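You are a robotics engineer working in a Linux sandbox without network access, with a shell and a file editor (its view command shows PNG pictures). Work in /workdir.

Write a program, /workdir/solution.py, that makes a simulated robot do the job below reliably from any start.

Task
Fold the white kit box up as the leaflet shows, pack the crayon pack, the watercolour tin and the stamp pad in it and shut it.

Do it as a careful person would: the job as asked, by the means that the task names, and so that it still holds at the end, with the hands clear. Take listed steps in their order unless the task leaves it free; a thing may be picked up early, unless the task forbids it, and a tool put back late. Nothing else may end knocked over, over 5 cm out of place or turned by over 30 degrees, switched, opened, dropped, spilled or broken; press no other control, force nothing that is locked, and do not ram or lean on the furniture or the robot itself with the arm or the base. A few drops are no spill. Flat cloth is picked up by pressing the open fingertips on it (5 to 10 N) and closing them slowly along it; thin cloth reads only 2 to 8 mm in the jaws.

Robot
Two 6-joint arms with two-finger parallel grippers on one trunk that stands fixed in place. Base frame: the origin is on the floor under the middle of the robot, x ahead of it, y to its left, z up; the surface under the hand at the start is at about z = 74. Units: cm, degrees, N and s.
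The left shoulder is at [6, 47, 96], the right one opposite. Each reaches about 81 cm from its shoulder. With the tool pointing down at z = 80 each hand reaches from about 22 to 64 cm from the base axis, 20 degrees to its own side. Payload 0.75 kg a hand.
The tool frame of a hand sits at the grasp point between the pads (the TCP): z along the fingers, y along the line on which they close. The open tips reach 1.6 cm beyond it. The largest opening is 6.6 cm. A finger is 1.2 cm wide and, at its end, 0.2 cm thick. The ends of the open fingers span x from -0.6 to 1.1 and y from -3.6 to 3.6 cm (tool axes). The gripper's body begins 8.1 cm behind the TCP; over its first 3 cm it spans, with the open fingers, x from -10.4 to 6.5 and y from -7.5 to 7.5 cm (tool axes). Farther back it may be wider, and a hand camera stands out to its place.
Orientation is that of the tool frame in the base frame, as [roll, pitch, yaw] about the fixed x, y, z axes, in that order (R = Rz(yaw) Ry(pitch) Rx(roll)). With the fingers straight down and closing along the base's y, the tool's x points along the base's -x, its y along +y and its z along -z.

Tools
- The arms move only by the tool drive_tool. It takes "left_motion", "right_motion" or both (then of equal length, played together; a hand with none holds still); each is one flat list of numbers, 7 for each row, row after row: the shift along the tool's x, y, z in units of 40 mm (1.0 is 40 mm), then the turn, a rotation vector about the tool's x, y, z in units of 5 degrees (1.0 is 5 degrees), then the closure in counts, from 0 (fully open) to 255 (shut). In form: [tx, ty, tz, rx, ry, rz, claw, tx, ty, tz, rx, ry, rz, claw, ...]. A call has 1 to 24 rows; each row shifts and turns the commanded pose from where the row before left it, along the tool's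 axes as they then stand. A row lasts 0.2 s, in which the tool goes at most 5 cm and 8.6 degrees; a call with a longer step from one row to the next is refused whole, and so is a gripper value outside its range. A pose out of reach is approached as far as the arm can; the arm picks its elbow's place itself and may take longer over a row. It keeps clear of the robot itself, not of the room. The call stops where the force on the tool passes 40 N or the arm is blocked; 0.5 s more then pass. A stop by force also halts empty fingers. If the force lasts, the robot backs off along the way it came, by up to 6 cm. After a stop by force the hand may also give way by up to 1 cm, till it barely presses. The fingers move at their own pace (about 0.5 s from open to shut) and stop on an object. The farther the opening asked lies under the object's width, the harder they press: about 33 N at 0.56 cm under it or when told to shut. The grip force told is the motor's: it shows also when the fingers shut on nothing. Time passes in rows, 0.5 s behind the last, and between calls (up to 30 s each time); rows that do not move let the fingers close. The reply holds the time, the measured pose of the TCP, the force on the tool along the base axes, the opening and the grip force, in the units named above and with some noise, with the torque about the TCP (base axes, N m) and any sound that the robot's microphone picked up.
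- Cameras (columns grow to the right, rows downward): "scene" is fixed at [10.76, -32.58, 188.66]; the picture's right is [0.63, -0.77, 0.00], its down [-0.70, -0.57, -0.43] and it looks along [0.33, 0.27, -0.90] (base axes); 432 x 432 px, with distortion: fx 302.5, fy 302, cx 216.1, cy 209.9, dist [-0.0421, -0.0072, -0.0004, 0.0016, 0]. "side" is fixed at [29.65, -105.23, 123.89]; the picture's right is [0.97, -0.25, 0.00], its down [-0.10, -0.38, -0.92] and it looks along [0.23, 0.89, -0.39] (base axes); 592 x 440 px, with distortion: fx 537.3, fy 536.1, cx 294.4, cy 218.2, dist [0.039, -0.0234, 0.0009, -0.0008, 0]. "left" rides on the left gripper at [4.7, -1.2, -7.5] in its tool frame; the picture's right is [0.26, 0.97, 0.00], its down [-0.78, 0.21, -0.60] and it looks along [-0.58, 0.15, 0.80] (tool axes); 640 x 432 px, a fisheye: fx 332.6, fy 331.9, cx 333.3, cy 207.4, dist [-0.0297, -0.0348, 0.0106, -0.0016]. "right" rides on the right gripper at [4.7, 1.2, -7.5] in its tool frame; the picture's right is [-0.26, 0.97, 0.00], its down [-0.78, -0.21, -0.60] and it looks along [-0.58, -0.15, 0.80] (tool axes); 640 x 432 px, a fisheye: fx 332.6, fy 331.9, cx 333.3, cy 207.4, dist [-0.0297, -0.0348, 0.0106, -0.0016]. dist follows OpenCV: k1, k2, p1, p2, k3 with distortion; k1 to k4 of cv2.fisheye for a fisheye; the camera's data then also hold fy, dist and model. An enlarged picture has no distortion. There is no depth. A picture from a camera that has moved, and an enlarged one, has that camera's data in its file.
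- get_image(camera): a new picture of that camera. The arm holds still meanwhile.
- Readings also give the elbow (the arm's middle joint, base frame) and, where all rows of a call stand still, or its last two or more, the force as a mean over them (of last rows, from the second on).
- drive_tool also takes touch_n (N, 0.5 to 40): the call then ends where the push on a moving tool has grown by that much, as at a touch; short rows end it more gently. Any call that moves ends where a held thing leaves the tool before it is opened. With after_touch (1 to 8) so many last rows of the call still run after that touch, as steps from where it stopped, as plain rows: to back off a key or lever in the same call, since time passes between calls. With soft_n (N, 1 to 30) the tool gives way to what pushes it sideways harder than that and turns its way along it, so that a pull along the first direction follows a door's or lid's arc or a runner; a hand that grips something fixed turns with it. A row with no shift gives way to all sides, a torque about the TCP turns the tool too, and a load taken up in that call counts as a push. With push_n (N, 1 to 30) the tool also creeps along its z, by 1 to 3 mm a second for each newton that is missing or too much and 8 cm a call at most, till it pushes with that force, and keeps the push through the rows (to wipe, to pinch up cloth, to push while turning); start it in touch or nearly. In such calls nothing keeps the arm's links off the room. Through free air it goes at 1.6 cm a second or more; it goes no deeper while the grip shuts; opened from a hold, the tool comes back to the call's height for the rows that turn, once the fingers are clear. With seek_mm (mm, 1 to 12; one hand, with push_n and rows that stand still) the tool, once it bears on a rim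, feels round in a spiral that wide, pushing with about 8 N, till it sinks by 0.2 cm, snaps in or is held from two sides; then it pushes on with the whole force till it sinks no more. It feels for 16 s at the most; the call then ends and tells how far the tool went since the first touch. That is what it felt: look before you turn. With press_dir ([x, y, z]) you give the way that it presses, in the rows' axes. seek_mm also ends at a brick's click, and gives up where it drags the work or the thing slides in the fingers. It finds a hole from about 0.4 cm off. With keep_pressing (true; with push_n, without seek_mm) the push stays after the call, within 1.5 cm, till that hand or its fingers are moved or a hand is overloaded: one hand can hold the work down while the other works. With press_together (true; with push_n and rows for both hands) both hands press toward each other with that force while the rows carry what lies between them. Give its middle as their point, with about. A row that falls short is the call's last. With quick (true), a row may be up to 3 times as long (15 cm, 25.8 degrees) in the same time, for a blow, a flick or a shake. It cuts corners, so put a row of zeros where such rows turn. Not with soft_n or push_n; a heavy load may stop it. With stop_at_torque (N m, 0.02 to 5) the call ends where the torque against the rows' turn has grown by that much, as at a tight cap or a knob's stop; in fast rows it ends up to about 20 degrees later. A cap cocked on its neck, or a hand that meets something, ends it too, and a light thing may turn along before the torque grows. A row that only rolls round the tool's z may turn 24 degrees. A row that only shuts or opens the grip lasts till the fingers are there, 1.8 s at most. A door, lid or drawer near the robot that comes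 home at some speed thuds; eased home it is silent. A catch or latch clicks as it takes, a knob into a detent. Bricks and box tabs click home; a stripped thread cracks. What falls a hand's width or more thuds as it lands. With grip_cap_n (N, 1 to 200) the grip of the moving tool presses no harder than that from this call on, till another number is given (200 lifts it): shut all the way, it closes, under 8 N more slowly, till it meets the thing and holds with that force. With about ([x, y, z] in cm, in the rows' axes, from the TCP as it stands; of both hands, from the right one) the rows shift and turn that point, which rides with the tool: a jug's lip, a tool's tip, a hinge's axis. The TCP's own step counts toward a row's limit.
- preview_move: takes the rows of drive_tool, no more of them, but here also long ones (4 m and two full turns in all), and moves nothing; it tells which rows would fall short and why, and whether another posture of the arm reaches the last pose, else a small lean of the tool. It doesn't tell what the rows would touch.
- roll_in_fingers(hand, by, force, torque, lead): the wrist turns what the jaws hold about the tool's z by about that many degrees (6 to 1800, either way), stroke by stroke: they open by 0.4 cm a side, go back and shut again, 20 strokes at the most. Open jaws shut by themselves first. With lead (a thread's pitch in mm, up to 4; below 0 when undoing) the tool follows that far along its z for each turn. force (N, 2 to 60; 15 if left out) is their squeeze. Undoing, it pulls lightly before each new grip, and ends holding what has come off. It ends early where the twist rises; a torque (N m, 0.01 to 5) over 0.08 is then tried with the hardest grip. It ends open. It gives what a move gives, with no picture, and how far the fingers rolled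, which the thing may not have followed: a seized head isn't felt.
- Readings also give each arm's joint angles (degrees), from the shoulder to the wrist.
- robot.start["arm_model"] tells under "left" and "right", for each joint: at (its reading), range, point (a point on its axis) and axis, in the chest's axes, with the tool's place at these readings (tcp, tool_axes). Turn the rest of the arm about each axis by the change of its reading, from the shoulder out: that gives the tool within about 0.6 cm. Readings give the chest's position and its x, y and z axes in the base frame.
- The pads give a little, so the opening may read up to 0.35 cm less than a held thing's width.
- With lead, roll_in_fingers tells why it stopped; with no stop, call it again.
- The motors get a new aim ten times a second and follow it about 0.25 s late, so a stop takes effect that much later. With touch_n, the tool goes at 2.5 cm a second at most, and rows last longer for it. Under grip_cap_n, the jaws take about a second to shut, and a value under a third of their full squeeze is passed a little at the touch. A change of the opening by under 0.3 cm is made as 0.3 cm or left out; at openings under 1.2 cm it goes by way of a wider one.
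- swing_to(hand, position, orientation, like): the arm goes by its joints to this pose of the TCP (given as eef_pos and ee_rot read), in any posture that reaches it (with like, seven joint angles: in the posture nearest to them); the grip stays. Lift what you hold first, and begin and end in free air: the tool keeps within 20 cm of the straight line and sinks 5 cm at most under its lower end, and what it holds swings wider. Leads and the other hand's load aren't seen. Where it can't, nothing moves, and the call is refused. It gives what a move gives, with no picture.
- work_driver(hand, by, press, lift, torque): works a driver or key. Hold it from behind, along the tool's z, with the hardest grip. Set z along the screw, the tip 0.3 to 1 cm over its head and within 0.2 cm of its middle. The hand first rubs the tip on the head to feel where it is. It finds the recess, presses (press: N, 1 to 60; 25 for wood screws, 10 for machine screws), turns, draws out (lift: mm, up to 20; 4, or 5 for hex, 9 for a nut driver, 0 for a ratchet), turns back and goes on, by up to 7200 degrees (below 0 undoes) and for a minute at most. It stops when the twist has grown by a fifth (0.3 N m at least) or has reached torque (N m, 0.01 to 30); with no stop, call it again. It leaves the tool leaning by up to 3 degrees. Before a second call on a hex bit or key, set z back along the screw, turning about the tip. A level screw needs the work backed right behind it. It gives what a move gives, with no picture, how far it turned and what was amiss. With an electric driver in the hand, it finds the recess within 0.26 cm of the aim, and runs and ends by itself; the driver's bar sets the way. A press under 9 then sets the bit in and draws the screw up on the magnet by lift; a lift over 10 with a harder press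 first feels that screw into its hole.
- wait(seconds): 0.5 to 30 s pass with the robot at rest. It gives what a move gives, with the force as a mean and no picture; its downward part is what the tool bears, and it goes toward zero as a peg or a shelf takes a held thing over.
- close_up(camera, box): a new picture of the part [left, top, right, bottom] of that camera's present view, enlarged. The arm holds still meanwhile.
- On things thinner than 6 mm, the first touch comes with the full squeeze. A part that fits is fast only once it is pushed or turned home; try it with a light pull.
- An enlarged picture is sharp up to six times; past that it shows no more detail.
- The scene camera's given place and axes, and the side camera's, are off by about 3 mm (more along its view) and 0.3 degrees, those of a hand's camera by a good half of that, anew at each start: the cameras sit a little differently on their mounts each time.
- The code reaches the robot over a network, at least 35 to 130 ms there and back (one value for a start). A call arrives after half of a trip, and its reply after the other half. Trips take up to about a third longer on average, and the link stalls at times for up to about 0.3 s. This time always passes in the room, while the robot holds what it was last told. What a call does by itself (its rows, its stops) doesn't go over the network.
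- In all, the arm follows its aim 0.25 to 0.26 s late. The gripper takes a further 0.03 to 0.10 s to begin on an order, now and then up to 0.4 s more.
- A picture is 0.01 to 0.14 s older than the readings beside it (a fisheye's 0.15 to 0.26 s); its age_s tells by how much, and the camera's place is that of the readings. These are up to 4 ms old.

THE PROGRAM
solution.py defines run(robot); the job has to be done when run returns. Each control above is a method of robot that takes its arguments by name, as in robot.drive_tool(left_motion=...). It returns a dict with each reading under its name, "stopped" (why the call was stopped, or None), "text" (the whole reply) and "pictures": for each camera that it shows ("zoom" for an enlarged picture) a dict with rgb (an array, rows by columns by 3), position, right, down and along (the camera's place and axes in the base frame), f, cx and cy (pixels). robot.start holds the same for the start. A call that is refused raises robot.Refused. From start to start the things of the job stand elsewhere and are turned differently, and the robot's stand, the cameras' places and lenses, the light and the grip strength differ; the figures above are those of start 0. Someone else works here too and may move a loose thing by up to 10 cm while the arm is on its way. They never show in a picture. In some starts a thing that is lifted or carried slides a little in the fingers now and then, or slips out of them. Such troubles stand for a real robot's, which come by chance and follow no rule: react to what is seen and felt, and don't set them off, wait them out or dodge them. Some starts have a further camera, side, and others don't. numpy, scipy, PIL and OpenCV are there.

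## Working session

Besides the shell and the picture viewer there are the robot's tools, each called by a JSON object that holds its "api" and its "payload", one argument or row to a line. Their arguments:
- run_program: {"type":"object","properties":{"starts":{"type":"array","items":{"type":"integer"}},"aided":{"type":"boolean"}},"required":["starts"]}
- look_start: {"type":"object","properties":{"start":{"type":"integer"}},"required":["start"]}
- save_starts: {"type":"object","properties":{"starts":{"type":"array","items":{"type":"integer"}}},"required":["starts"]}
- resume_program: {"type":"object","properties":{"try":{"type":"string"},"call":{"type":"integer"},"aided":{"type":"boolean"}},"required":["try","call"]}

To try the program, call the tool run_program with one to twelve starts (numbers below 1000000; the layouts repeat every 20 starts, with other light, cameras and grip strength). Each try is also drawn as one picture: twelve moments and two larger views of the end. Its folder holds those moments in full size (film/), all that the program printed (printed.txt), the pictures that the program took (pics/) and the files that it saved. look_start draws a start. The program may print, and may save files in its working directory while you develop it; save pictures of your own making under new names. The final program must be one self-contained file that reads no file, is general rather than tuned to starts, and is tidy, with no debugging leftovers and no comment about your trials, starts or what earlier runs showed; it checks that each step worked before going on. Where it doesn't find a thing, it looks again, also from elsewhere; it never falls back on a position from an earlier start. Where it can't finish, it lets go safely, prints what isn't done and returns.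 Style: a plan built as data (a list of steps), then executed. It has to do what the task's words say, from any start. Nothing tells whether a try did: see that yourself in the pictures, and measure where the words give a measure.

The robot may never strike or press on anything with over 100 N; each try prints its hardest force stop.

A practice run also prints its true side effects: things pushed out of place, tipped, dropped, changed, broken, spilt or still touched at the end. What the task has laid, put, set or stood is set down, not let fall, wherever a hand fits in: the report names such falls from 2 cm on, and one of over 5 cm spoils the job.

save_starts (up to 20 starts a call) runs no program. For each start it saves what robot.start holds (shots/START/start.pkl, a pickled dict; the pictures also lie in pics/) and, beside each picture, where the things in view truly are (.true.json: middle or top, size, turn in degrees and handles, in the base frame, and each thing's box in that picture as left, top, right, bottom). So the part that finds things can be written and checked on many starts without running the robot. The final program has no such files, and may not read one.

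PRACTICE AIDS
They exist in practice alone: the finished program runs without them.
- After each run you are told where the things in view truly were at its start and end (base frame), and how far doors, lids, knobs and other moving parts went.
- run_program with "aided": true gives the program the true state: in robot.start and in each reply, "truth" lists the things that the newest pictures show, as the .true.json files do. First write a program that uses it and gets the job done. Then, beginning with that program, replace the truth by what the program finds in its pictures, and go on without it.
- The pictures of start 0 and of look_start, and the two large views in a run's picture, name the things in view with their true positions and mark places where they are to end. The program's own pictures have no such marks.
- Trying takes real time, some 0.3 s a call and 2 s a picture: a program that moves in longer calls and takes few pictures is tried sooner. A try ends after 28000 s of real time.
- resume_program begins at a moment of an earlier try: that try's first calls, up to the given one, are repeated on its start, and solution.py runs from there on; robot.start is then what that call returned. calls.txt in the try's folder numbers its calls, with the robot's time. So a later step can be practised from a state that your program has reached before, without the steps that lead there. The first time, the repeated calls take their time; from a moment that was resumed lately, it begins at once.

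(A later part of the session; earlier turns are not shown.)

```bash
cd /workdir; cat src/d_arms.py src/f_plan.py
```

```text
# ---------------------------------------------------------------- the arms

STIFFNESS = np.array([0.75, 4.0, 4.2, 2.0, 3.0, 2.0])  # N m for each degree that a joint trails
LOAD_STEP = 4.0  # by how much a pressing force grows in one row
PARKED = {LEFT: tool_at([31, 28, 96], aim(-62, 58), OPEN), RIGHT: tool_at([28, -36, 99], aim(55, 60), OPEN)}
ASIDE = {LEFT: tool_at([40, 47, 101], aim(-70, 48), OPEN), RIGHT: tool_at([38, -48, 103], aim(65, 48), OPEN)}


def other_hand(hand):
    return LEFT if hand == RIGHT else RIGHT


def play_limits(q):
    """How far each joint's aim must lead, moving backward and forward, to overcome its friction."""
    shoulder = np.interp(q[1], [-10, 20, 60], [1.65, 2.35, 2.7])
    return np.array([-0.18, -shoulder, -0.85, -0.2, -0.3, -0.2]), np.array([0.22, 0.0, 0.0, 0.2, 0.2, 0.2])


def track_ease(track):
    """How well a track of joint angles keeps off the limits and the singular postures; 1 is ample."""
    if track is None:
        return -9.0
    return min(np.minimum(track - JOINT_MIN, JOINT_MAX - track).min() / 10, (np.abs(track[:, 4]).min() - 4) / 18,
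               (track[:, 2].min() - ELBOW_BEND - 8) / 15)


def best_posture(hand, way):
    """The ease of a way and the joint angles at its start from which it is easiest."""
    options = [(min(track_ease(follow(hand, way, q)), 1.0) - 0.3 * (q[4] < 0), q) for q in postures(hand, way[0])]
    return max(options, key=lambda option: option[0], default=(-9.0, None))


def way_ease(hand, way, boxes=(), zones=KEEP_OUT):
    """How comfortable a way is, given the box's state at each of its poses; 1 is ample, 0 too tight."""
    ease = best_posture(hand, way)[0]
    if ease > -1:
        ease = min(ease, *(room_gap(hand_points(hand, pose), zones) / 1.5 for pose in way),
                   *(hand_points(hand, pose, BODY_ONLY)[:, 2].min() - TABLE for pose in way),
                   *(hand_gap(hand, pose, box.points(), BODY_ONLY) for pose, box in zip(way, boxes)))
    return ease


class Arm:
    """What is asked of one arm, and what has been sent to get it there."""

    def __init__(self, hand):
        self.hand = hand
        self.q = np.zeros(6)       # the joint readings that are wanted
        self.opening = OPEN
        self.error = np.zeros(6)   # true joint angles less their readings, as its camera tells
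        self.force = 0.0           # the force that the tool is to press down with
        self.load = 0.0            # the part of it that has been taken up
        self.strain = np.zeros(6)  # the wanted angles plus the deflection that gives this load
        self.play = np.zeros(6)
        self.sent = None

    @property
    def pose(self):
        return Pose(*forward(self.hand, self.q + self.error)[:2], self.opening)

    def row(self, q, opening):
        """The row of drive_tool that brings the readings to q in spite of friction and load."""
        q, self.load = np.clip(q, JOINT_MIN + 1, JOINT_MAX - 1), min(self.force, self.load + LOAD_STEP)
        strain = q - jacobian(self.hand, q)[2] * self.load / STIFFNESS if self.load else q
        self.play = np.clip(self.play + 5 * (strain - self.strain), *play_limits(q))
        self.q, self.opening, self.strain = q, opening, strain
        place, axes = forward(self.hand, strain + self.play)[:2]
        shift, turn = self.sent.R.T @ (place - self.sent.p), to_rotvec(self.sent.R.T @ axes)
        share = min(1.0, 4.9 / (np.linalg.norm(shift) + 1e-9), np.radians(8.5) / (np.linalg.norm(turn) + 1e-9))
        self.sent = self.sent.toward(Pose(place, axes, opening), share)
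        return [*(shift * share / 4), *(np.degrees(turn) * share / 5), 255 * (1 - np.clip(opening / OPEN, 0, 1))]


class Arms:
    """Moves the hands through true poses and keeps the robot's latest readings."""

    def __init__(self, robot):
        self.robot, self.readings = robot, robot.start
        self.arm = {hand: Arm(hand) for hand in HANDS}
        self.clicks = 0
        for hand in HANDS:
            self.arm[hand].opening = self.width(hand)
            self.accept_readings(hand)

    def call(self, tool, **arguments):
        try:
            self.readings = getattr(self.robot, tool)(**arguments)
        except self.robot.Refused as refusal:
            raise Setback(f"{tool} was refused: {refusal}") from refusal
        self.clicks += str(self.readings.get("heard")).count("click")
        return self.readings

    def pose(self, hand):
        return self.arm[hand].pose

    def width(self, hand):
        return self.readings[f"{hand}_width"]

    def read_pose(self, hand):
        axes = Rotation.from_euler("xyz", self.readings[f"{hand}_ee_rot"], degrees=True).as_matrix()
        return Pose(np.array(self.readings[f"{hand}_eef_pos"]), axes, self.width(hand))

    def read_joints(self, hand):
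        q = np.delete(self.readings[f"{hand}_joint angles"], 2)
        exact = follow(hand, [self.read_pose(hand)], q) if abs(q[4]) > 8 else None
        return q if exact is None else exact[0]

    def reached(self, hand):
        """The true pose that the readings stand for."""
        return Pose(*forward(hand, self.read_joints(hand) + self.arm[hand].error)[:2], self.width(hand))

    def accept_readings(self, hand):
        """Go on from where the arm is, as the robot does after a stop."""
        arm = self.arm[hand]
        arm.q = arm.strain = self.read_joints(hand)
        arm.sent, arm.play, arm.force, arm.load = self.read_pose(hand), np.zeros(6), 0.0, 0.0

    def accept_posture(self, hand):
        """Near its singular posture the wrist may have turned over; then plan on from the posture it is in."""
        arm, read = self.arm[hand], self.read_joints(hand)
        if np.abs(read - arm.q)[3:].max() > 60:
            choices = [read + wrap(q - read) for q in postures(hand, Pose(*forward(hand, arm.q)[:2], 0))]
            arm.q = arm.strain = min(choices, key=lambda q: np.abs(q - read).sum(), default=read)

    def play(self, tracks, **options):
        """Send tracks of (joint readings, opening) to one arm or, in step, to both."""
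        while any(tracks.values()):
            rows = {f"{hand}_motion": [float(x) for q, opening in track[:24] for x in self.arm[hand].row(q, opening)]
                    for hand, track in tracks.items()}
            reply = self.call("drive_tool", **rows, **options)
            stopped, done = reply["stopped"] or "", 24
            if "held thing left" in stopped:
                # A springy panel gives this report too, so the steps judge by the jaws' width.
                row = re.search(r"row (\d+)", stopped)
                count = len(next(iter(tracks.values())))
                done = min(int(row.group(1)) - 1 if row else 23, count - 1)
                for hand, arm in self.arm.items():
                    arm.sent = self.read_pose(hand)
                    tracks.setdefault(hand, [(arm.q, arm.opening)] * count)
            elif stopped:
                for hand in HANDS:
                    self.accept_readings(hand)
                raise Setback(stopped.split("(the readings")[0])
            elif "out of reach" in reply["text"]:
                # The call ends with the row that fell short; after a near miss the others still follow.
                short = re.search(r"row (\d+):.*short by ([\d.]+) cm and ([\d.]+) deg", reply["text"])
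                if not short or float(short[2]) > 1.2 or float(short[3]) > 9:
                    for hand in tracks:
                        self.accept_readings(hand)
                    raise Setback("a pose is out of reach")
                done = int(short[1])
                for hand in tracks:
                    arm = self.arm[hand]
                    arm.sent = Pose(*forward(hand, self.read_joints(hand) + arm.strain - arm.q + arm.play)[:2], arm.opening)
            tracks = {hand: track[done:] for hand, track in tracks.items()}
        for hand in tracks:
            self.accept_posture(hand)

    def move(self, ways, pace=2.8, **options):
        """Take one hand, or both in step, through lists of poses, `pace` cm in each row."""
        tracks = {hand: [] for hand in ways}
        last = {hand: self.pose(hand) for hand in ways}
        joints = {hand: self.arm[hand].q + self.arm[hand].error for hand in ways}
        for goals in zip(*ways.values()):
            goals = dict(zip(ways, goals))
            length = max(max(np.linalg.norm(goal.p - last[hand].p) / pace,
                             angle_between(last[hand].R, goal.R) / min(6.0, 3 * pace)) for hand, goal in goals.items())
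            count = max(1, int(np.ceil(length - 1e-3)))
            for count in (count, 2 * count, 4 * count):
                legs = {hand: [last[hand].toward(goal, (i + 1) / count) for i in range(count)]
                        for hand, goal in goals.items()}
                angles = {hand: follow(hand, leg, joints[hand]) for hand, leg in legs.items()}
                for hand, q in angles.items():
                    if q is None or (q < JOINT_MIN - 8).any() or (q > JOINT_MAX + 8).any():
                        raise Setback(f"a way is beyond the {hand} arm's joints")
                if max(np.abs(np.diff([joints[hand], *q], axis=0)).max() for hand, q in angles.items()) < 18:
                    break
            for hand, leg in legs.items():
                tracks[hand] += [(q - self.arm[hand].error, pose.opening) for q, pose in zip(angles[hand], leg)]
                last[hand], joints[hand] = leg[-1], angles[hand][-1]
        self.play(tracks, **options)

    def go(self, hand, *way, **options):
        self.move({hand: way}, **options)

    def settle(self, goals):
        """Bring free hands to their poses, and make good what the readings show to be missing."""
        self.move({hand: [goal] for hand, goal in goals.items()}, pace=2.0)
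        missing = {hand: goal.tip - self.reached(hand).tip for hand, goal in goals.items()}
        if max(np.linalg.norm(miss) for miss in missing.values()) > 0.25:
            self.move({hand: [goals[hand].shifted(np.clip(miss, -1, 1))] for hand, miss in missing.items()})

    def jaws(self, hands, opening, **options):
        self.play({hand: [(self.arm[hand].q, opening)] * 2 for hand in hands}, **options)

    def wait(self, seconds):
        self.call("wait", seconds=seconds)

    def bear(self, forces):
        """Press down with these forces from the height at which the tools now stand."""
        ways, rows = {}, 1 + int(max(0, *(force - self.arm[hand].load for hand, force in forces.items())) / LOAD_STEP)
        for hand, force in forces.items():
            self.arm[hand].force = force
            ways[hand] = [self.pose(hand).shifted(Z * (self.reached(hand).tip - self.pose(hand).tip)[2])] * rows
        self.move(ways)

    def sink(self, forces):
        """Press down with these forces, following the work as far as it gives way."""
        for _ in range(4):
            before = {hand: self.reached(hand).tip[2] for hand in forces}
            self.bear(forces)
            if max(height - self.reached(hand).tip[2] for hand, height in before.items()) < 0.15:
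                break

    def press(self, goals, force):
        """Land with the fingertips at the goals and keep pressing down there."""
        self.move({hand: [goal.shifted(Z * 1.5)] for hand, goal in goals.items()})
        self.move({hand: [goal] for hand, goal in goals.items()}, pace=0.8)
        self.sink(dict.fromkeys(goals, force))

    def lift(self, hands, height):
        """Stop pressing and rise straight up."""
        for hand in hands:
            self.arm[hand].force = 0.0
        self.move({hand: [self.reached(hand).opened(self.arm[hand].opening).shifted(Z * up) for up in (0.2, height)]
                   for hand in hands}, pace=2.0)

    def swing(self, hand, q):
        """Go to the joint readings q by swing_to, which also fixes the commanded pose outright."""
        arm = self.arm[hand]
        place, axes = forward(hand, q)[:2]
        reply = self.call("swing_to", hand=hand, position=place.tolist(), like=np.insert(q, 2, 0).tolist(),
                          orientation=Rotation.from_matrix(axes).as_euler("xyz", degrees=True).tolist())
        self.accept_readings(hand)
        if reply["stopped"]:
            raise Setback(reply["stopped"])
        arm.sent, arm.play = Pose(place, axes, arm.opening), np.clip(q - arm.q, *play_limits(q))

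    def free_gap(self, hand, pose, cloud):
        """Room round a travelling hand: to the table, the keep-out zones, the box and the other arm."""
        points = hand_points(hand, pose)
        return min(room_gap(points), points[:, 2].min() - TABLE, hand_gap(hand, pose, cloud),
                   arms_gap({hand: pose, other_hand(hand): self.pose(other_hand(hand))}) - 1.5)

    def travel(self, hand, goal, box, q=None):
        """Go through free air to a pose, by the joints, over the box if need be."""
        arm, cloud = self.arm[hand], box.points()
        if arm.force:
            self.lift([hand], 7)
        start = arm.q + arm.error
        q = best_posture(hand, [goal])[1] if q is None else q
        if q is None:
            raise Setback("a pose is out of reach")
        if start[4] * q[4] < 0:
            high = PARKED[hand].shifted(Z * 8)
            before, after = postures(hand, high)[::1 if start[4] > 0 else -1]
            before, after = (np.clip(joints, JOINT_MIN + 40, JOINT_MAX - 40) for joints in (before, after))
            self.travel(hand, Pose(*forward(hand, before)[:2], goal.opening), box, before)
            self.swing(hand, after)
            start = arm.q + arm.error
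        here = arm.pose
        needed = min(2.5, *(self.free_gap(hand, pose.opened(goal.opening), cloud) - 0.3 for pose in (here, goal)))
        best = (-99, None)
        for rise, back in ((0, 0), (5, 0), (5, 4), (10, 0), (10, 4), (16, 0), (16, 4), (24, 0)):
            top = max(here.p[2], goal.p[2]) + rise
            vias = [follow(hand, [pose.backed(back).shifted(Z * min(top - pose.p[2], rise + 8))], joints)
                    for pose, joints in ((here, start), (goal, q))] if rise else []
            stops = [start, *(via[0] for via in vias if track_ease(via) > 0), q]
            track = np.vstack([np.linspace(a, b, 2 + int(max(
                np.abs(b - a).sum() / 11, np.abs(b - a).max() / 5.5,
                np.linalg.norm(forward(hand, a)[0] - forward(hand, b)[0]) / 2.6)))[1:] for a, b in zip(stops, stops[1:])])
            gap = min(self.free_gap(hand, Pose(*forward(hand, joints)[:2], goal.opening), cloud) for joints in track[::2])
            best = max(best, (gap, track), key=lambda option: option[0])
            if gap >= needed:
                break
        if best[0] < min(needed, 0.0) - 0.5:
            raise Setback(f"no free way for the {hand} hand")
        self.play({hand: [(joints - arm.error, goal.opening) for joints in best[1]]})

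    def park(self, hand, box):
        if np.linalg.norm(self.pose(hand).p - PARKED[hand].p) > 3 or angle_between(self.pose(hand).R, PARKED[hand].R) > 20:
            self.travel(hand, PARKED[hand], box)
            self.swing(hand, self.arm[hand].q)


# ---------------------------------------------------------------- the plan

# A step begins with the box at its place (x, y, heading) and is over when `done` holds.
Step = namedtuple("Step", "name place action settings done")
TRIES = 4
PACKING_PLACE = (38.5, 2, 2)


def at_least(**limits):
    return lambda job: all(job.box.angles[name.replace("_", " ")] >= limit for name, limit in limits.items())


def is_shut(job):
    return at_least(back=80, flap=70)(job) and job.box.lid_angle > 87


def packing(goods, spot):
    """The step that ends with one of the goods on its spot, lengthwise along v and under the walls' rim."""
    def done(job):
        lying, room = job.lying.get(goods), [goods.size[1] / 2 + 1.7, goods.size[0] / 2 + 2.0, 4.8 - spot[2]]
        return bool(lying) and (np.abs(job.box.local(lying.points()) - spot) < room).all()

    return Step(f"pack the {goods.name}", PACKING_PLACE, pack, dict(goods=goods, spot=spot), done)


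PLAN = [
    Step("crease the inner wall as a handle", None, make_handle,
         dict(overhang_at=(36, -4, 25), bend_at=(39, -2, 10)), at_least(inner=35)),
    Step("raise the near side wall", (39, -2, 10), raise_side,
         dict(wall="near", heading=5, tilt=38, tilt_at=(41, -6, 10), fold_at=(39, -17, 0), leave_at=(40.5, -13, 10)),
         at_least(near=70)),
    Step("raise the far side wall", (40.5, -13, 10), raise_side,
         dict(wall="far", heading=163, tilt=68, tilt_at=(40.5, -13, 10), fold_at=(34.5, -20, 30), leave_at=(36, -4, 20)),
         at_least(far=70)),
    Step("fold in the first two ears", (36, -4, 20), fold_ears,
         dict(grips=[ear_grip(LEFT, "far front ear", 190, -1), ear_grip(RIGHT, "near back ear", 0, 1)],
              fold_at=(35, 1, 26), leave_at=(35.5, 1.5, -16)),
         at_least(far_front_ear=58, near_back_ear=72)),
    Step("fold in the other two ears", (35.5, 1.5, -16), fold_ears,
         dict(grips=[ear_grip(LEFT, "near front ear", 5, -1), ear_grip(RIGHT, "far back ear", 175, 1)],
              fold_at=(36.5, -7.4, -21), leave_at=(39, -5, -24)),
         at_least(near_front_ear=58, far_back_ear=72)),
    Step("crease the back wall", (39, -5, -24), crease_back,
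         dict(tip_at=(40.5, -2, -35), leave_at=(37.5, -3, -24)), at_least(back=7)),
    Step("raise the front wall", (37.5, -3, -24), raise_front, dict(fold_at=(38, -2, 12)), at_least(front=25)),
    Step("roll the inner wall over", (38, -2, 12), roll_over, {}, lambda job: job.box.latched),
    Step("raise the lid", (38, -1, 12), raise_lid, dict(hold_at=(40.5, 3.5, -10), leave_at=(39.5, -18.5, -27)), at_least(lid=12)),
    Step("fold the far wing", (39.5, -18.5, -27), fold_lid_edge,
         dict(grip=Grip(RIGHT, "far wing", (11.4, -21.5), 131, -1, 10), fold_at=(42, -15, -4), leave_at=(40, -15, -8)),
         at_least(far_wing=52)),
    Step("fold the flap", (40, -15, -8), fold_lid_edge,
         dict(grip=Grip(RIGHT, "flap", (-1, -31.2), 86, 1), fold_at=(40.5, -10, 10), leave_at=(40, -6.5, 27)),
         at_least(flap=50)),
    Step("fold the near wing", (40, -6.5, 27), fold_lid_edge,
         dict(grip=Grip(RIGHT, "near wing", (-11.4, -22.2), 31, 1, 10), fold_at=(39, -5, 31), leave_at=PACKING_PLACE),
         at_least(near_wing=52)),
    Step("flatten the wings", PACKING_PLACE, flatten_wings, {}, at_least(near_wing=86, far_wing=86)),
    Step("square the near back ear", (40, 1, -3), square_ear, dict(ear="near back ear"), at_least(near_back_ear=84)),
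    Step("square the far back ear", (38, -3, -18), square_ear, dict(ear="far back ear"), at_least(far_back_ear=84)),
    packing(CRAYONS, (-3.45, 0, 0.14)),
    packing(TIN, (3.45, 0, 0.14)),
    packing(PAD, (0, 0, 1.85)),
    Step("shut the lid", PACKING_PLACE, shut_lid, {}, is_shut),
]


def let_go(job):
    """Set the box down if it is held, open the jaws and draw the hands clear, as far as each can be done."""
    arms = job.arms

    def set_down():
        if job.grips:
            job.carry(job.box.until(job.box.placed(*job.box.place, 0.2), 4))

    def draw_back(hand):
        arms.arm[hand].force = 0.0
        pose = arms.reached(hand)
        if pose.p[2] < TABLE + 20:
            holding = hand in job.grips or pose.opening > arms.arm[hand].opening + 0.15
            arms.go(hand, pose.opened(min(OPEN, pose.opening + 2.5 * holding)).shifted(Z * 0.3), grip_cap_n=200)
            arms.go(hand, arms.pose(hand).backed(6).shifted(Z * 2))

    for move, *hand in ((set_down,), (draw_back, RIGHT), (draw_back, LEFT), (job.park, [RIGHT]), (job.park, [LEFT])):
        try:
            move(*hand)
        except Setback as setback:
            print(f"letting go: {setback}")
    sprung = {grip.panel: SET * job.box.angles[grip.panel] for grip in job.grips.values() if job.box.angles[grip.panel] > 95}
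    job.box, job.grips = job.box.placed(*job.box.place).folded(sprung), {}


def carry_out(job, step):
    for attempt in range(TRIES):
        if step.done(job):
            return True
        try:
            if step.place:
                bring(job, step.place, 2.5 if attempt else 4.5)
            step.action(job, **step.settings)
            job.see(hands=HANDS)
        except Setback as setback:
            print(f"{step.name}: {setback}")
            let_go(job)
            job.search(lambda: job.see(hands=HANDS))
    return step.done(job)


def start(job):
    job.search(lambda: job.see(lost=True))


def run(robot):
    job, remaining = Job(robot), list(PLAN)
    try:
        start(job)
        while remaining and carry_out(job, remaining[0]):
            remaining.pop(0)
    except Setback as setback:
        print(setback)
    if remaining:
        let_go(job)
        print("Not done:", "; ".join(step.name for step in remaining))
    else:
        print("The box is folded, packed and shut.")
```

```bash
cd /workdir; sed -n 1,400p src/e_steps.py
```

```text
# ---------------------------------------------------------------- handling the box

# A pinch on a panel: where the fingertips lie on it and which way the tool points along it, both
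# in the flat blank's axes, and whether the tool's y is the panel's inward (1) or outward normal.
# A panel that lies too low for the hand is met at a slant: its `lead` is what the jaws fold it by.
Grip = namedtuple("Grip", "hand panel spot heading face lead", defaults=[0])
UNDERSIDE = np.array([0.85, 0.0, 1.6])  # the lower edge of the shut fingertips
KNUCKLE = np.array([1.3, 0.0, -0.4])    # a spot of their underside, farther back


def pinch(box, grip, opening=0.0):
    axes = box.frame(grip.panel)[0]
    return tool_at(box.point(grip.panel, *grip.spot),
                   tool_axes(axes @ rot(Z, grip.heading)[:, 0], axes[:, 2] * grip.face), opening)


def ear_grip(hand, ear, heading, face):
    return Grip(hand, ear, (12.7 * side_of(ear), 12.2 if "front" in ear else -12.3), heading, face)


def held(box, grips):
    return box.folded({grip.panel: box.angles[grip.panel] + grip.lead for grip in grips})


def way_in(box, grip, opening=4.0, depth=6.0):
    """The pose before a pinch, and the pose in which the open jaws straddle the panel."""
    pose = tool_at(pinch(box, grip).tip, pinch(held(box, [grip]), grip).R, opening)
    lowest = pose.tip[2] - abs(pose.R[2, 1]) * (opening / 2 + 0.2) - abs(pose.R[2, 0]) * 0.5
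    pose = pose.shifted(Z * max(0.0, TABLE + 0.7 - lowest))
    return [pose.shifted(-depth * pinch(box, grip).R[:, 2]), pose]


def grip_ease(grip, box, states):
    return way_ease(grip.hand, way_in(box, grip) + [pinch(state, grip) for state in states], [box, box, *states])


def first_easy(options, ease, enough=0.6):
    """The first of some options that is easy enough; failing that the easiest, if it beats the earlier ones clearly."""
    best, best_ease = None, -np.inf
    for option in options:
        value = ease(option)
        if value >= enough:
            return option
        if value > best_ease + 0.15:
            best, best_ease = option, value
    return best


def variants(grip):
    return [grip._replace(heading=grip.heading + skew, face=grip.face * flip)
            for flip in (1, -1) for skew in (0, 10, -10, 20, -20)]


def distance_to(box, place):
    """How far the box's corners are from where they would be at a place."""
    return np.hypot(*(box.middle[:2] - place[:2])) + abs(wrap(box.heading - place[2])) / 4


class Job:
    """The arms, the eyes and the latest state of the things, with the moves that all steps share."""

    def __init__(self, robot):
        self.arms = Arms(robot)
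        self.eyes = Eyes(self.arms)
        self.box = FLAT.placed(*np.mean(WORK_AREA, 0)[:2], 0)
        self.lying = {}
        self.grips = {}

    def see(self, expected=None, hands=(), lost=False):
        """Look at the box; if it is not about as expected, look over the whole table with all cameras."""
        expected, grips = expected or self.box, list(self.grips.values())
        box = (None if lost else self.eyes.find_box(expected, hands, grips)) or self.eyes.find_box(expected, HANDS, grips, lost=True)
        if not box:
            raise Setback("the box is not seen")
        self.box = box
        return box

    def find(self, goods, expected=None, spread=GOODS_SPREAD):
        """Look at one of the goods, where it is expected or else over the whole table."""
        self.lying[goods] = expected and self.eyes.find_goods(goods, expected, spread) or self.eyes.find_goods(goods)
        if not self.lying[goods]:
            raise Setback(f"the {goods.name} is not seen")
        return self.lying[goods]

    def search(self, look):
        """Look with the arms parked and, if that shows nothing, from elsewhere."""
        for lookout in (PARKED, ASIDE):
            for hand in HANDS:
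                self.arms.swing(hand, best_posture(hand, [lookout[hand]])[1])
            try:
                return look()
            except Setback as setback:
                failure = setback
        raise failure

    def easiest(self, hand, ways, yielding=False):
        """Of ways that are functions of the box, the first that is comfortable, else the least tight."""
        def ease(way):
            other = {other_hand(hand): self.arms.pose(other_hand(hand))}
            return min(way_ease(hand, way(self.box), () if yielding else itertools.repeat(self.box)),
                       *(arms_gap({hand: pose, **other}) - 1.5 for pose in way(self.box)))

        way = first_easy(ways, ease, 1.0)
        if best_posture(hand, way(self.box))[0] < -0.6:
            raise Setback(f"the box is out of the {hand} hand's reach")
        return way

    def approach(self, ways):
        """Bring hands to the starts of their ways, which are functions of the box, and look there."""
        for _ in range(3):
            before = {hand: way(self.box) for hand, way in ways.items()}
            for hand, way in before.items():
                self.arms.travel(hand, way[0], self.box, best_posture(hand, way)[1])
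            self.see(hands=list(ways))
            starts = {hand: way(self.box)[0] for hand, way in ways.items()}
            if all(np.linalg.norm(starts[hand].p - before[hand][0].p) < 2.5 for hand in ways):
                return self.arms.move({hand: [start] for hand, start in starts.items()})
        raise Setback("the box keeps moving")

    def take(self, grips, states=lambda box: [], opening=4.5, depth=6.0):
        """Pinch panels, in postures that suit the states through which they are to be carried."""
        def way(grip):
            return lambda box: way_in(box, grip, opening, depth) + [pinch(state, grip) for state in states(held(box, grips))]

        course = states(held(self.box, grips))
        grips = [first_easy(variants(grip), lambda option: grip_ease(option, self.box, course), 0.45) for grip in grips]
        self.approach({grip.hand: way(grip) for grip in grips})
        self.arms.settle({grip.hand: way_in(self.box, grip, opening)[1] for grip in grips})
        self.box = held(self.box, grips)
        self.arms.move({grip.hand: [pinch(self.box, grip, opening / 2 if grip.lead else 0.0)] for grip in grips})
        self.shut_on(grips)
        return self.see()

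    def shut_on(self, grips):
        self.arms.jaws([grip.hand for grip in grips], 0.0)
        self.grips.update({grip.hand: grip for grip in grips})
        self.check_hold()

    def check_hold(self):
        empty = [grip for hand, grip in self.grips.items() if not 0.08 < self.arms.width(hand) < 1.0]
        for grip in empty:
            del self.grips[grip.hand]
        if empty:
            raise Setback(f"the {empty[0].hand} hand does not hold the {empty[0].panel} panel")

    def carry(self, states, pace=2.5):
        """Lead the pinched panels through states of the box."""
        ways = {}
        for hand, grip in self.grips.items():
            tool, axes = self.arms.reached(hand), self.box.frame(grip.panel)[0]
            spot = self.box.local(tool.p, grip.panel)
            ways[hand] = [Pose(state.point(grip.panel, *spot), state.frame(grip.panel)[0] @ axes.T @ tool.R, 0.0)
                          for state in states]
        try:
            self.arms.move(ways, pace)
        except Setback:
            now = self.arms.reached(hand)
            misses = [np.linalg.norm(pose.p - now.p) + angle_between(pose.R, now.R) / 10 for pose in (tool, *ways[hand])]
            self.box = (self.box, *states)[np.argmin(misses)]
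            raise
        self.box = states[-1]
        self.check_hold()

    def release(self, hands, opening=3.2, depth=6.0):
        self.grips = {hand: grip for hand, grip in self.grips.items() if hand not in hands}
        self.arms.jaws(hands, opening)
        self.arms.move({hand: [self.arms.pose(hand).backed(depth)] for hand in hands})

    def hold_down(self, hand, spot, axes, force):
        """Keep a spot of the blank on the table with the shut fingertips; `axes` turn with the box."""
        def finger(box):
            return tool_at(box.placed(*box.place)(*spot), rot(Z, box.heading) @ axes)

        self.approach({hand: lambda box: [finger(box).shifted(Z * 8), finger(box)]})
        self.arms.press({hand: finger(self.box)}, force)
        if abs(self.arms.reached(hand).tip - finger(self.box).tip)[2] > 1.6:
            raise Setback(f"the {hand} fingers miss the spot that they are to hold down")

    def park(self, hands=HANDS):
        for hand in hands:
            self.arms.park(hand, self.box)


# ---------------------------------------------------------------- the steps: side walls and ears

SET = 0.58  # the share of its largest angle that a crease keeps


def drag(job, place):
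    """Slide the flat blank under two fingertips, stroke by stroke; the right one goes on pressing."""
    arms, goal = job.arms, job.box.placed(*place)
    spots = {LEFT: [(2, 14), (2, 10), (-3, 10)], RIGHT: [(0, -28), (-4, -26), (-4, -21)]}
    forces, contacts = {LEFT: 15, RIGHT: 7}, {}

    def finger(box, spot, axes):
        return tool_at(box(*spot, CARD), axes)

    def land(hand):
        options = [(spot, aim(40 * MIRROR[hand], dip)) for spot in spots[hand] for dip in (78, 68, 58)]
        states = [job.box, *job.box.until(goal, 2)]
        contacts[hand] = first_easy(options, lambda option: way_ease(hand, [finger(box, *option) for box in states]), 1.0)
        job.approach({hand: lambda box: [finger(box, *contacts[hand]).shifted(Z * up) for up in (7, 0)]})
        arms.press({hand: finger(job.box, *contacts[hand])}, forces[hand])

    for hand in HANDS:
        land(hand)
    for _ in range(14):
        touched = {hand: job.box.local(arms.reached(hand).tip) for hand in HANDS}
        shifts = {hand: (goal(*spot) - job.box(*spot)) * [1, 1, 0] for hand, spot in touched.items()}
        longest = max(np.linalg.norm(shift) for shift in shifts.values())
        if longest < 0.5:
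            return arms.lift([LEFT], 7)
        slipped = [hand for hand in HANDS if np.linalg.norm(touched[hand][:2] - contacts[hand][0]) > 4]
        if slipped:
            arms.lift(slipped[:1], 5)
            land(slipped[0])
            continue
        share = min(1.0, 7 / longest)
        arms.move({hand: [arms.pose(hand).shifted(shift * share)] for hand, shift in shifts.items()}, pace=1.2)
        job.see(job.box.toward(goal, share))
    raise Setback("the blank does not follow the fingers")


def make_handle(job, overhang_at, bend_at):
    """Pinch the inner wall where it overhangs the table, and crease it so that it stands up."""
    arms = job.arms
    drag(job, overhang_at)
    arms.sink({RIGHT: 14})
    box = job.see(hands=[LEFT])
    axes, lower_tip = aim(-116, 57, -127), TIP + Y * OPEN / 2

    def outside(box):
        return tool_at(box(-7.2, 19.1, -CARD / 2) + Y * 1.5, axes, OPEN, lower_tip)

    arms.travel(LEFT, outside(box).shifted([1, 1, 6]), box)
    box = job.see(hands=[LEFT])
    arms.settle({LEFT: outside(box).shifted(Z * 1.5)})
    arms.go(LEFT, *(outside(box).shifted(by) for by in ([0, 0, -1.3], [0, -2.8, -1.3], [0, -4.1, 1])), pace=0.7)
    start = arms.pose(LEFT).p + axes @ lower_tip
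    arms.go(LEFT, *(tool_at(start + Z * 4 * f ** 0.7 - box.direction(0, f), rot(box.direction(1, 0), -20 * f) @ axes,
                            OPEN * (1 - f), TIP + Y * OPEN * (1 - f) / 2) for f in np.linspace(0, 1, 7)[1:]))
    job.shut_on([Grip(LEFT, "inner", (-7.7, 15.8), -90, -1)])
    job.park([RIGHT])
    box = job.see(box.turned(box.direction(1, 0), 6, box(0, -13)).folded(front=7, top=10, inner=11), HANDS)
    flat = FLAT.placed(*bend_at, 0.3)
    job.carry(box.until(flat.folded(top=10, inner=60), 2) + [flat.folded(top=14, inner=98)], pace=2.0)
    arms.wait(3)
    job.carry([FLAT.placed(*bend_at).folded(top=4, inner=55)], pace=2.0)
    job.release([LEFT])


def tilted(box, side, degrees, pivot=14.0):
    """The box with one side raised, turned about a line on its other side."""
    return box.turned(box.direction(0, 1), -side * degrees, box(-pivot * side, 0))


def raise_side(job, wall, heading, tilt, tilt_at, fold_at, leave_at):
    """The left hand tilts the blank by its handle; the right hand takes a side wall and overbends it."""
    side = side_of(wall)
    handle, grip = Grip(LEFT, "inner", (6 * side, 16.0), -90, -1), Grip(RIGHT, wall, (11 * side, -1), heading, -1)

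    def raising(box):
        return [tilted(box.toward(box.placed(*tilt_at), f), side, tilt * f) for f in (0.25, 0.5, 0.75, 1)]

    def lowering(box):
        start, end = box.placed(*tilt_at), box.placed(*fold_at, 0.3)
        return [tilted(start.toward(end, f), side, tilt * (1 - f), 11.4 + 2 * side).folded({wall: 90 * f ** 0.8})
                for f in np.linspace(0, 1, 9)[1:]]

    if job.box.angles[wall] > 45:
        box = job.take([grip], lambda box: box.until(box.placed(*fold_at).folded({wall: 137}), 6))
        job.carry(box.until(box.placed(*fold_at, 0.3).folded({wall: 90}), 4))
    else:
        job.carry(raising(job.take([handle], raising, opening=3.2)))
        job.see()
        job.take([grip], lowering, opening=OPEN, depth=6.5)
        job.release([LEFT])
        job.park([LEFT])
        job.carry(lowering(job.see(hands=[LEFT])))
    box = job.see(hands=[LEFT])
    upright = box.placed(*fold_at, 0.3).folded({wall: 90})
    over = upright.folded({wall: 137})
    job.carry(box.until(over, 4))
    job.arms.wait(8)
    job.carry(over.until(upright, 3) + upright.until(box.placed(*leave_at, 0.1).folded({wall: 82}), 2))
    job.release([RIGHT])
    job.park([RIGHT])


def fold_ears(job, grips, fold_at, leave_at):
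    """Overbend two ears that lie crosswise, one in each hand."""
    def bent(box, place, share):
        return box.placed(*place).folded({grip.panel: share * (147 if "front" in grip.panel else 157) for grip in grips})

    def folding(box):
        return box.until(bent(box, fold_at, 1.0), 12)

    box = job.take(grips, folding, opening=5.0)
    job.carry(folding(box))
    job.arms.wait(8)
    eased = bent(box, fold_at, SET)
    job.carry(job.box.until(eased, 6) + eased.until(bent(box, leave_at, SET), 6))
    job.release(HANDS, 2.7)
    job.park()


# ---------------------------------------------------------------- the steps: back crease and front wall

def sliding(box, place):
    return box.until(box.placed(*place, 0.2), 3) + [box.placed(*place)]


def handles(box):
    """The pinches by which the box can be moved as it now stands."""
    if box.angles["top"] + box.angles["inner"] > 35 and box.angles["front"] < 20:
        yield from (Grip(LEFT, "inner", (u, 16.1), skew - 90, -1) for u in (0, -5, 5) for skew in (0, 22, -22))
    for skew, wall, hand, face in itertools.product((0, 25, -25), ("near", "far"), HANDS, (1, -1)):
        if box.angles[wall] > 60:
            yield Grip(hand, wall, (12.6 * side_of(wall), 0), 90 + 90 * side_of(wall) + skew, face)


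def bring(job, place, tolerance):
    """Slide the box to a place, in as many goes as the arms' reach makes necessary, unless its lid covers the walls."""
    for _ in range(5):
        box = job.box
        if distance_to(box, place) < tolerance or box.lid_angle > 30:
            return
        for share in (1.0, 0.6, 0.35):
            stop = box.toward(box.placed(*place), share).place
            grip = first_easy(handles(box), lambda grip: grip_ease(grip, box, sliding(box, stop)), 0.9)
            if not grip:
                raise Setback("the box has nothing to be taken by")
            if grip_ease(grip, box, sliding(box, stop)) > 0.5:
                break
        job.park([other_hand(grip.hand)])
        job.carry(sliding(job.take([grip], lambda box: sliding(box, stop), opening=3.2), stop))
        job.release([grip.hand])
        job.park([grip.hand])
        job.see(hands=HANDS)
    raise Setback("the box cannot be brought to its place")


def crease_back(job, tip_at, leave_at):
    """Tip the tray while the back wall is held down, so that the lid comes to stand off the table."""
    def tipping(box):
        return [tipped_back(box.folded(back=0, lid=0, inner=min(box.angles["inner"], 92 - box.angles["top"] - degrees)), degrees)
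                for degrees in np.linspace(0, 84, 9)[1:]]

    box = job.take([Grip(LEFT, "inner", (-5, 16.2), -68, -1)],
                   lambda box: sliding(box, tip_at) + tipping(box.placed(*tip_at)), opening=3.2)
    job.carry(sliding(box, tip_at))
    job.hold_down(RIGHT, (0, -13, CARD), aim(60, 55), 10)
    box = job.see()
    box = box.placed(*box.place)
    job.carry(tipping(box))
    job.arms.wait(3)
    job.carry(tipping(box)[-2:3:-1])
    job.park([RIGHT])
    job.carry(tipping(box)[3::-1] + sliding(box.folded(back=13, inner=72), leave_at))
    job.release([LEFT])
    job.box = job.box.folded(inner=52)


def hold_base(job):
    if not job.arms.arm[RIGHT].force:
        job.hold_down(RIGHT, (0, -1, CARD), aim(60, 66, 180), 13)


def raise_front(job, fold_at):
    """Crease the front wall by the handle, while the right hand holds the base down."""
    def raising(box):
        half, up = box.folded(front=45, inner=48), box.folded(front=87, inner=14)
        return box.until(half, 4) + half.until(up, 4)

    job.park([RIGHT])
    box = job.take([Grip(LEFT, "inner", (4, 16.1), -90, -1)],
                   lambda box: sliding(box, fold_at) + raising(box.placed(*fold_at)), opening=3.2)
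    job.carry(sliding(box, fold_at))
    hold_base(job)
    job.carry(raising(job.see()), pace=2.0)
    job.arms.wait(2)
    job.carry(job.box.until(job.box.folded(front=30, inner=78), 4), pace=2.0)
    job.arms.wait(2)
    job.carry([job.box.folded(front=44, inner=48)], pace=2.0)
    job.release([LEFT], depth=5.0)


def rolled(box, front, slope):
    """The box with its front wall at an angle, and the inner wall sloping down from that by so much."""
    return box.folded(front=front, inner=180 + slope - front - box.angles["top"])


def tip_height(job, hand):
    return job.box.local(job.arms.reached(hand).tip)[2]


def rock_inner_wall(job):
    """Press on the inner wall and rock it across the ears; tell whether the side walls have come upright."""
```

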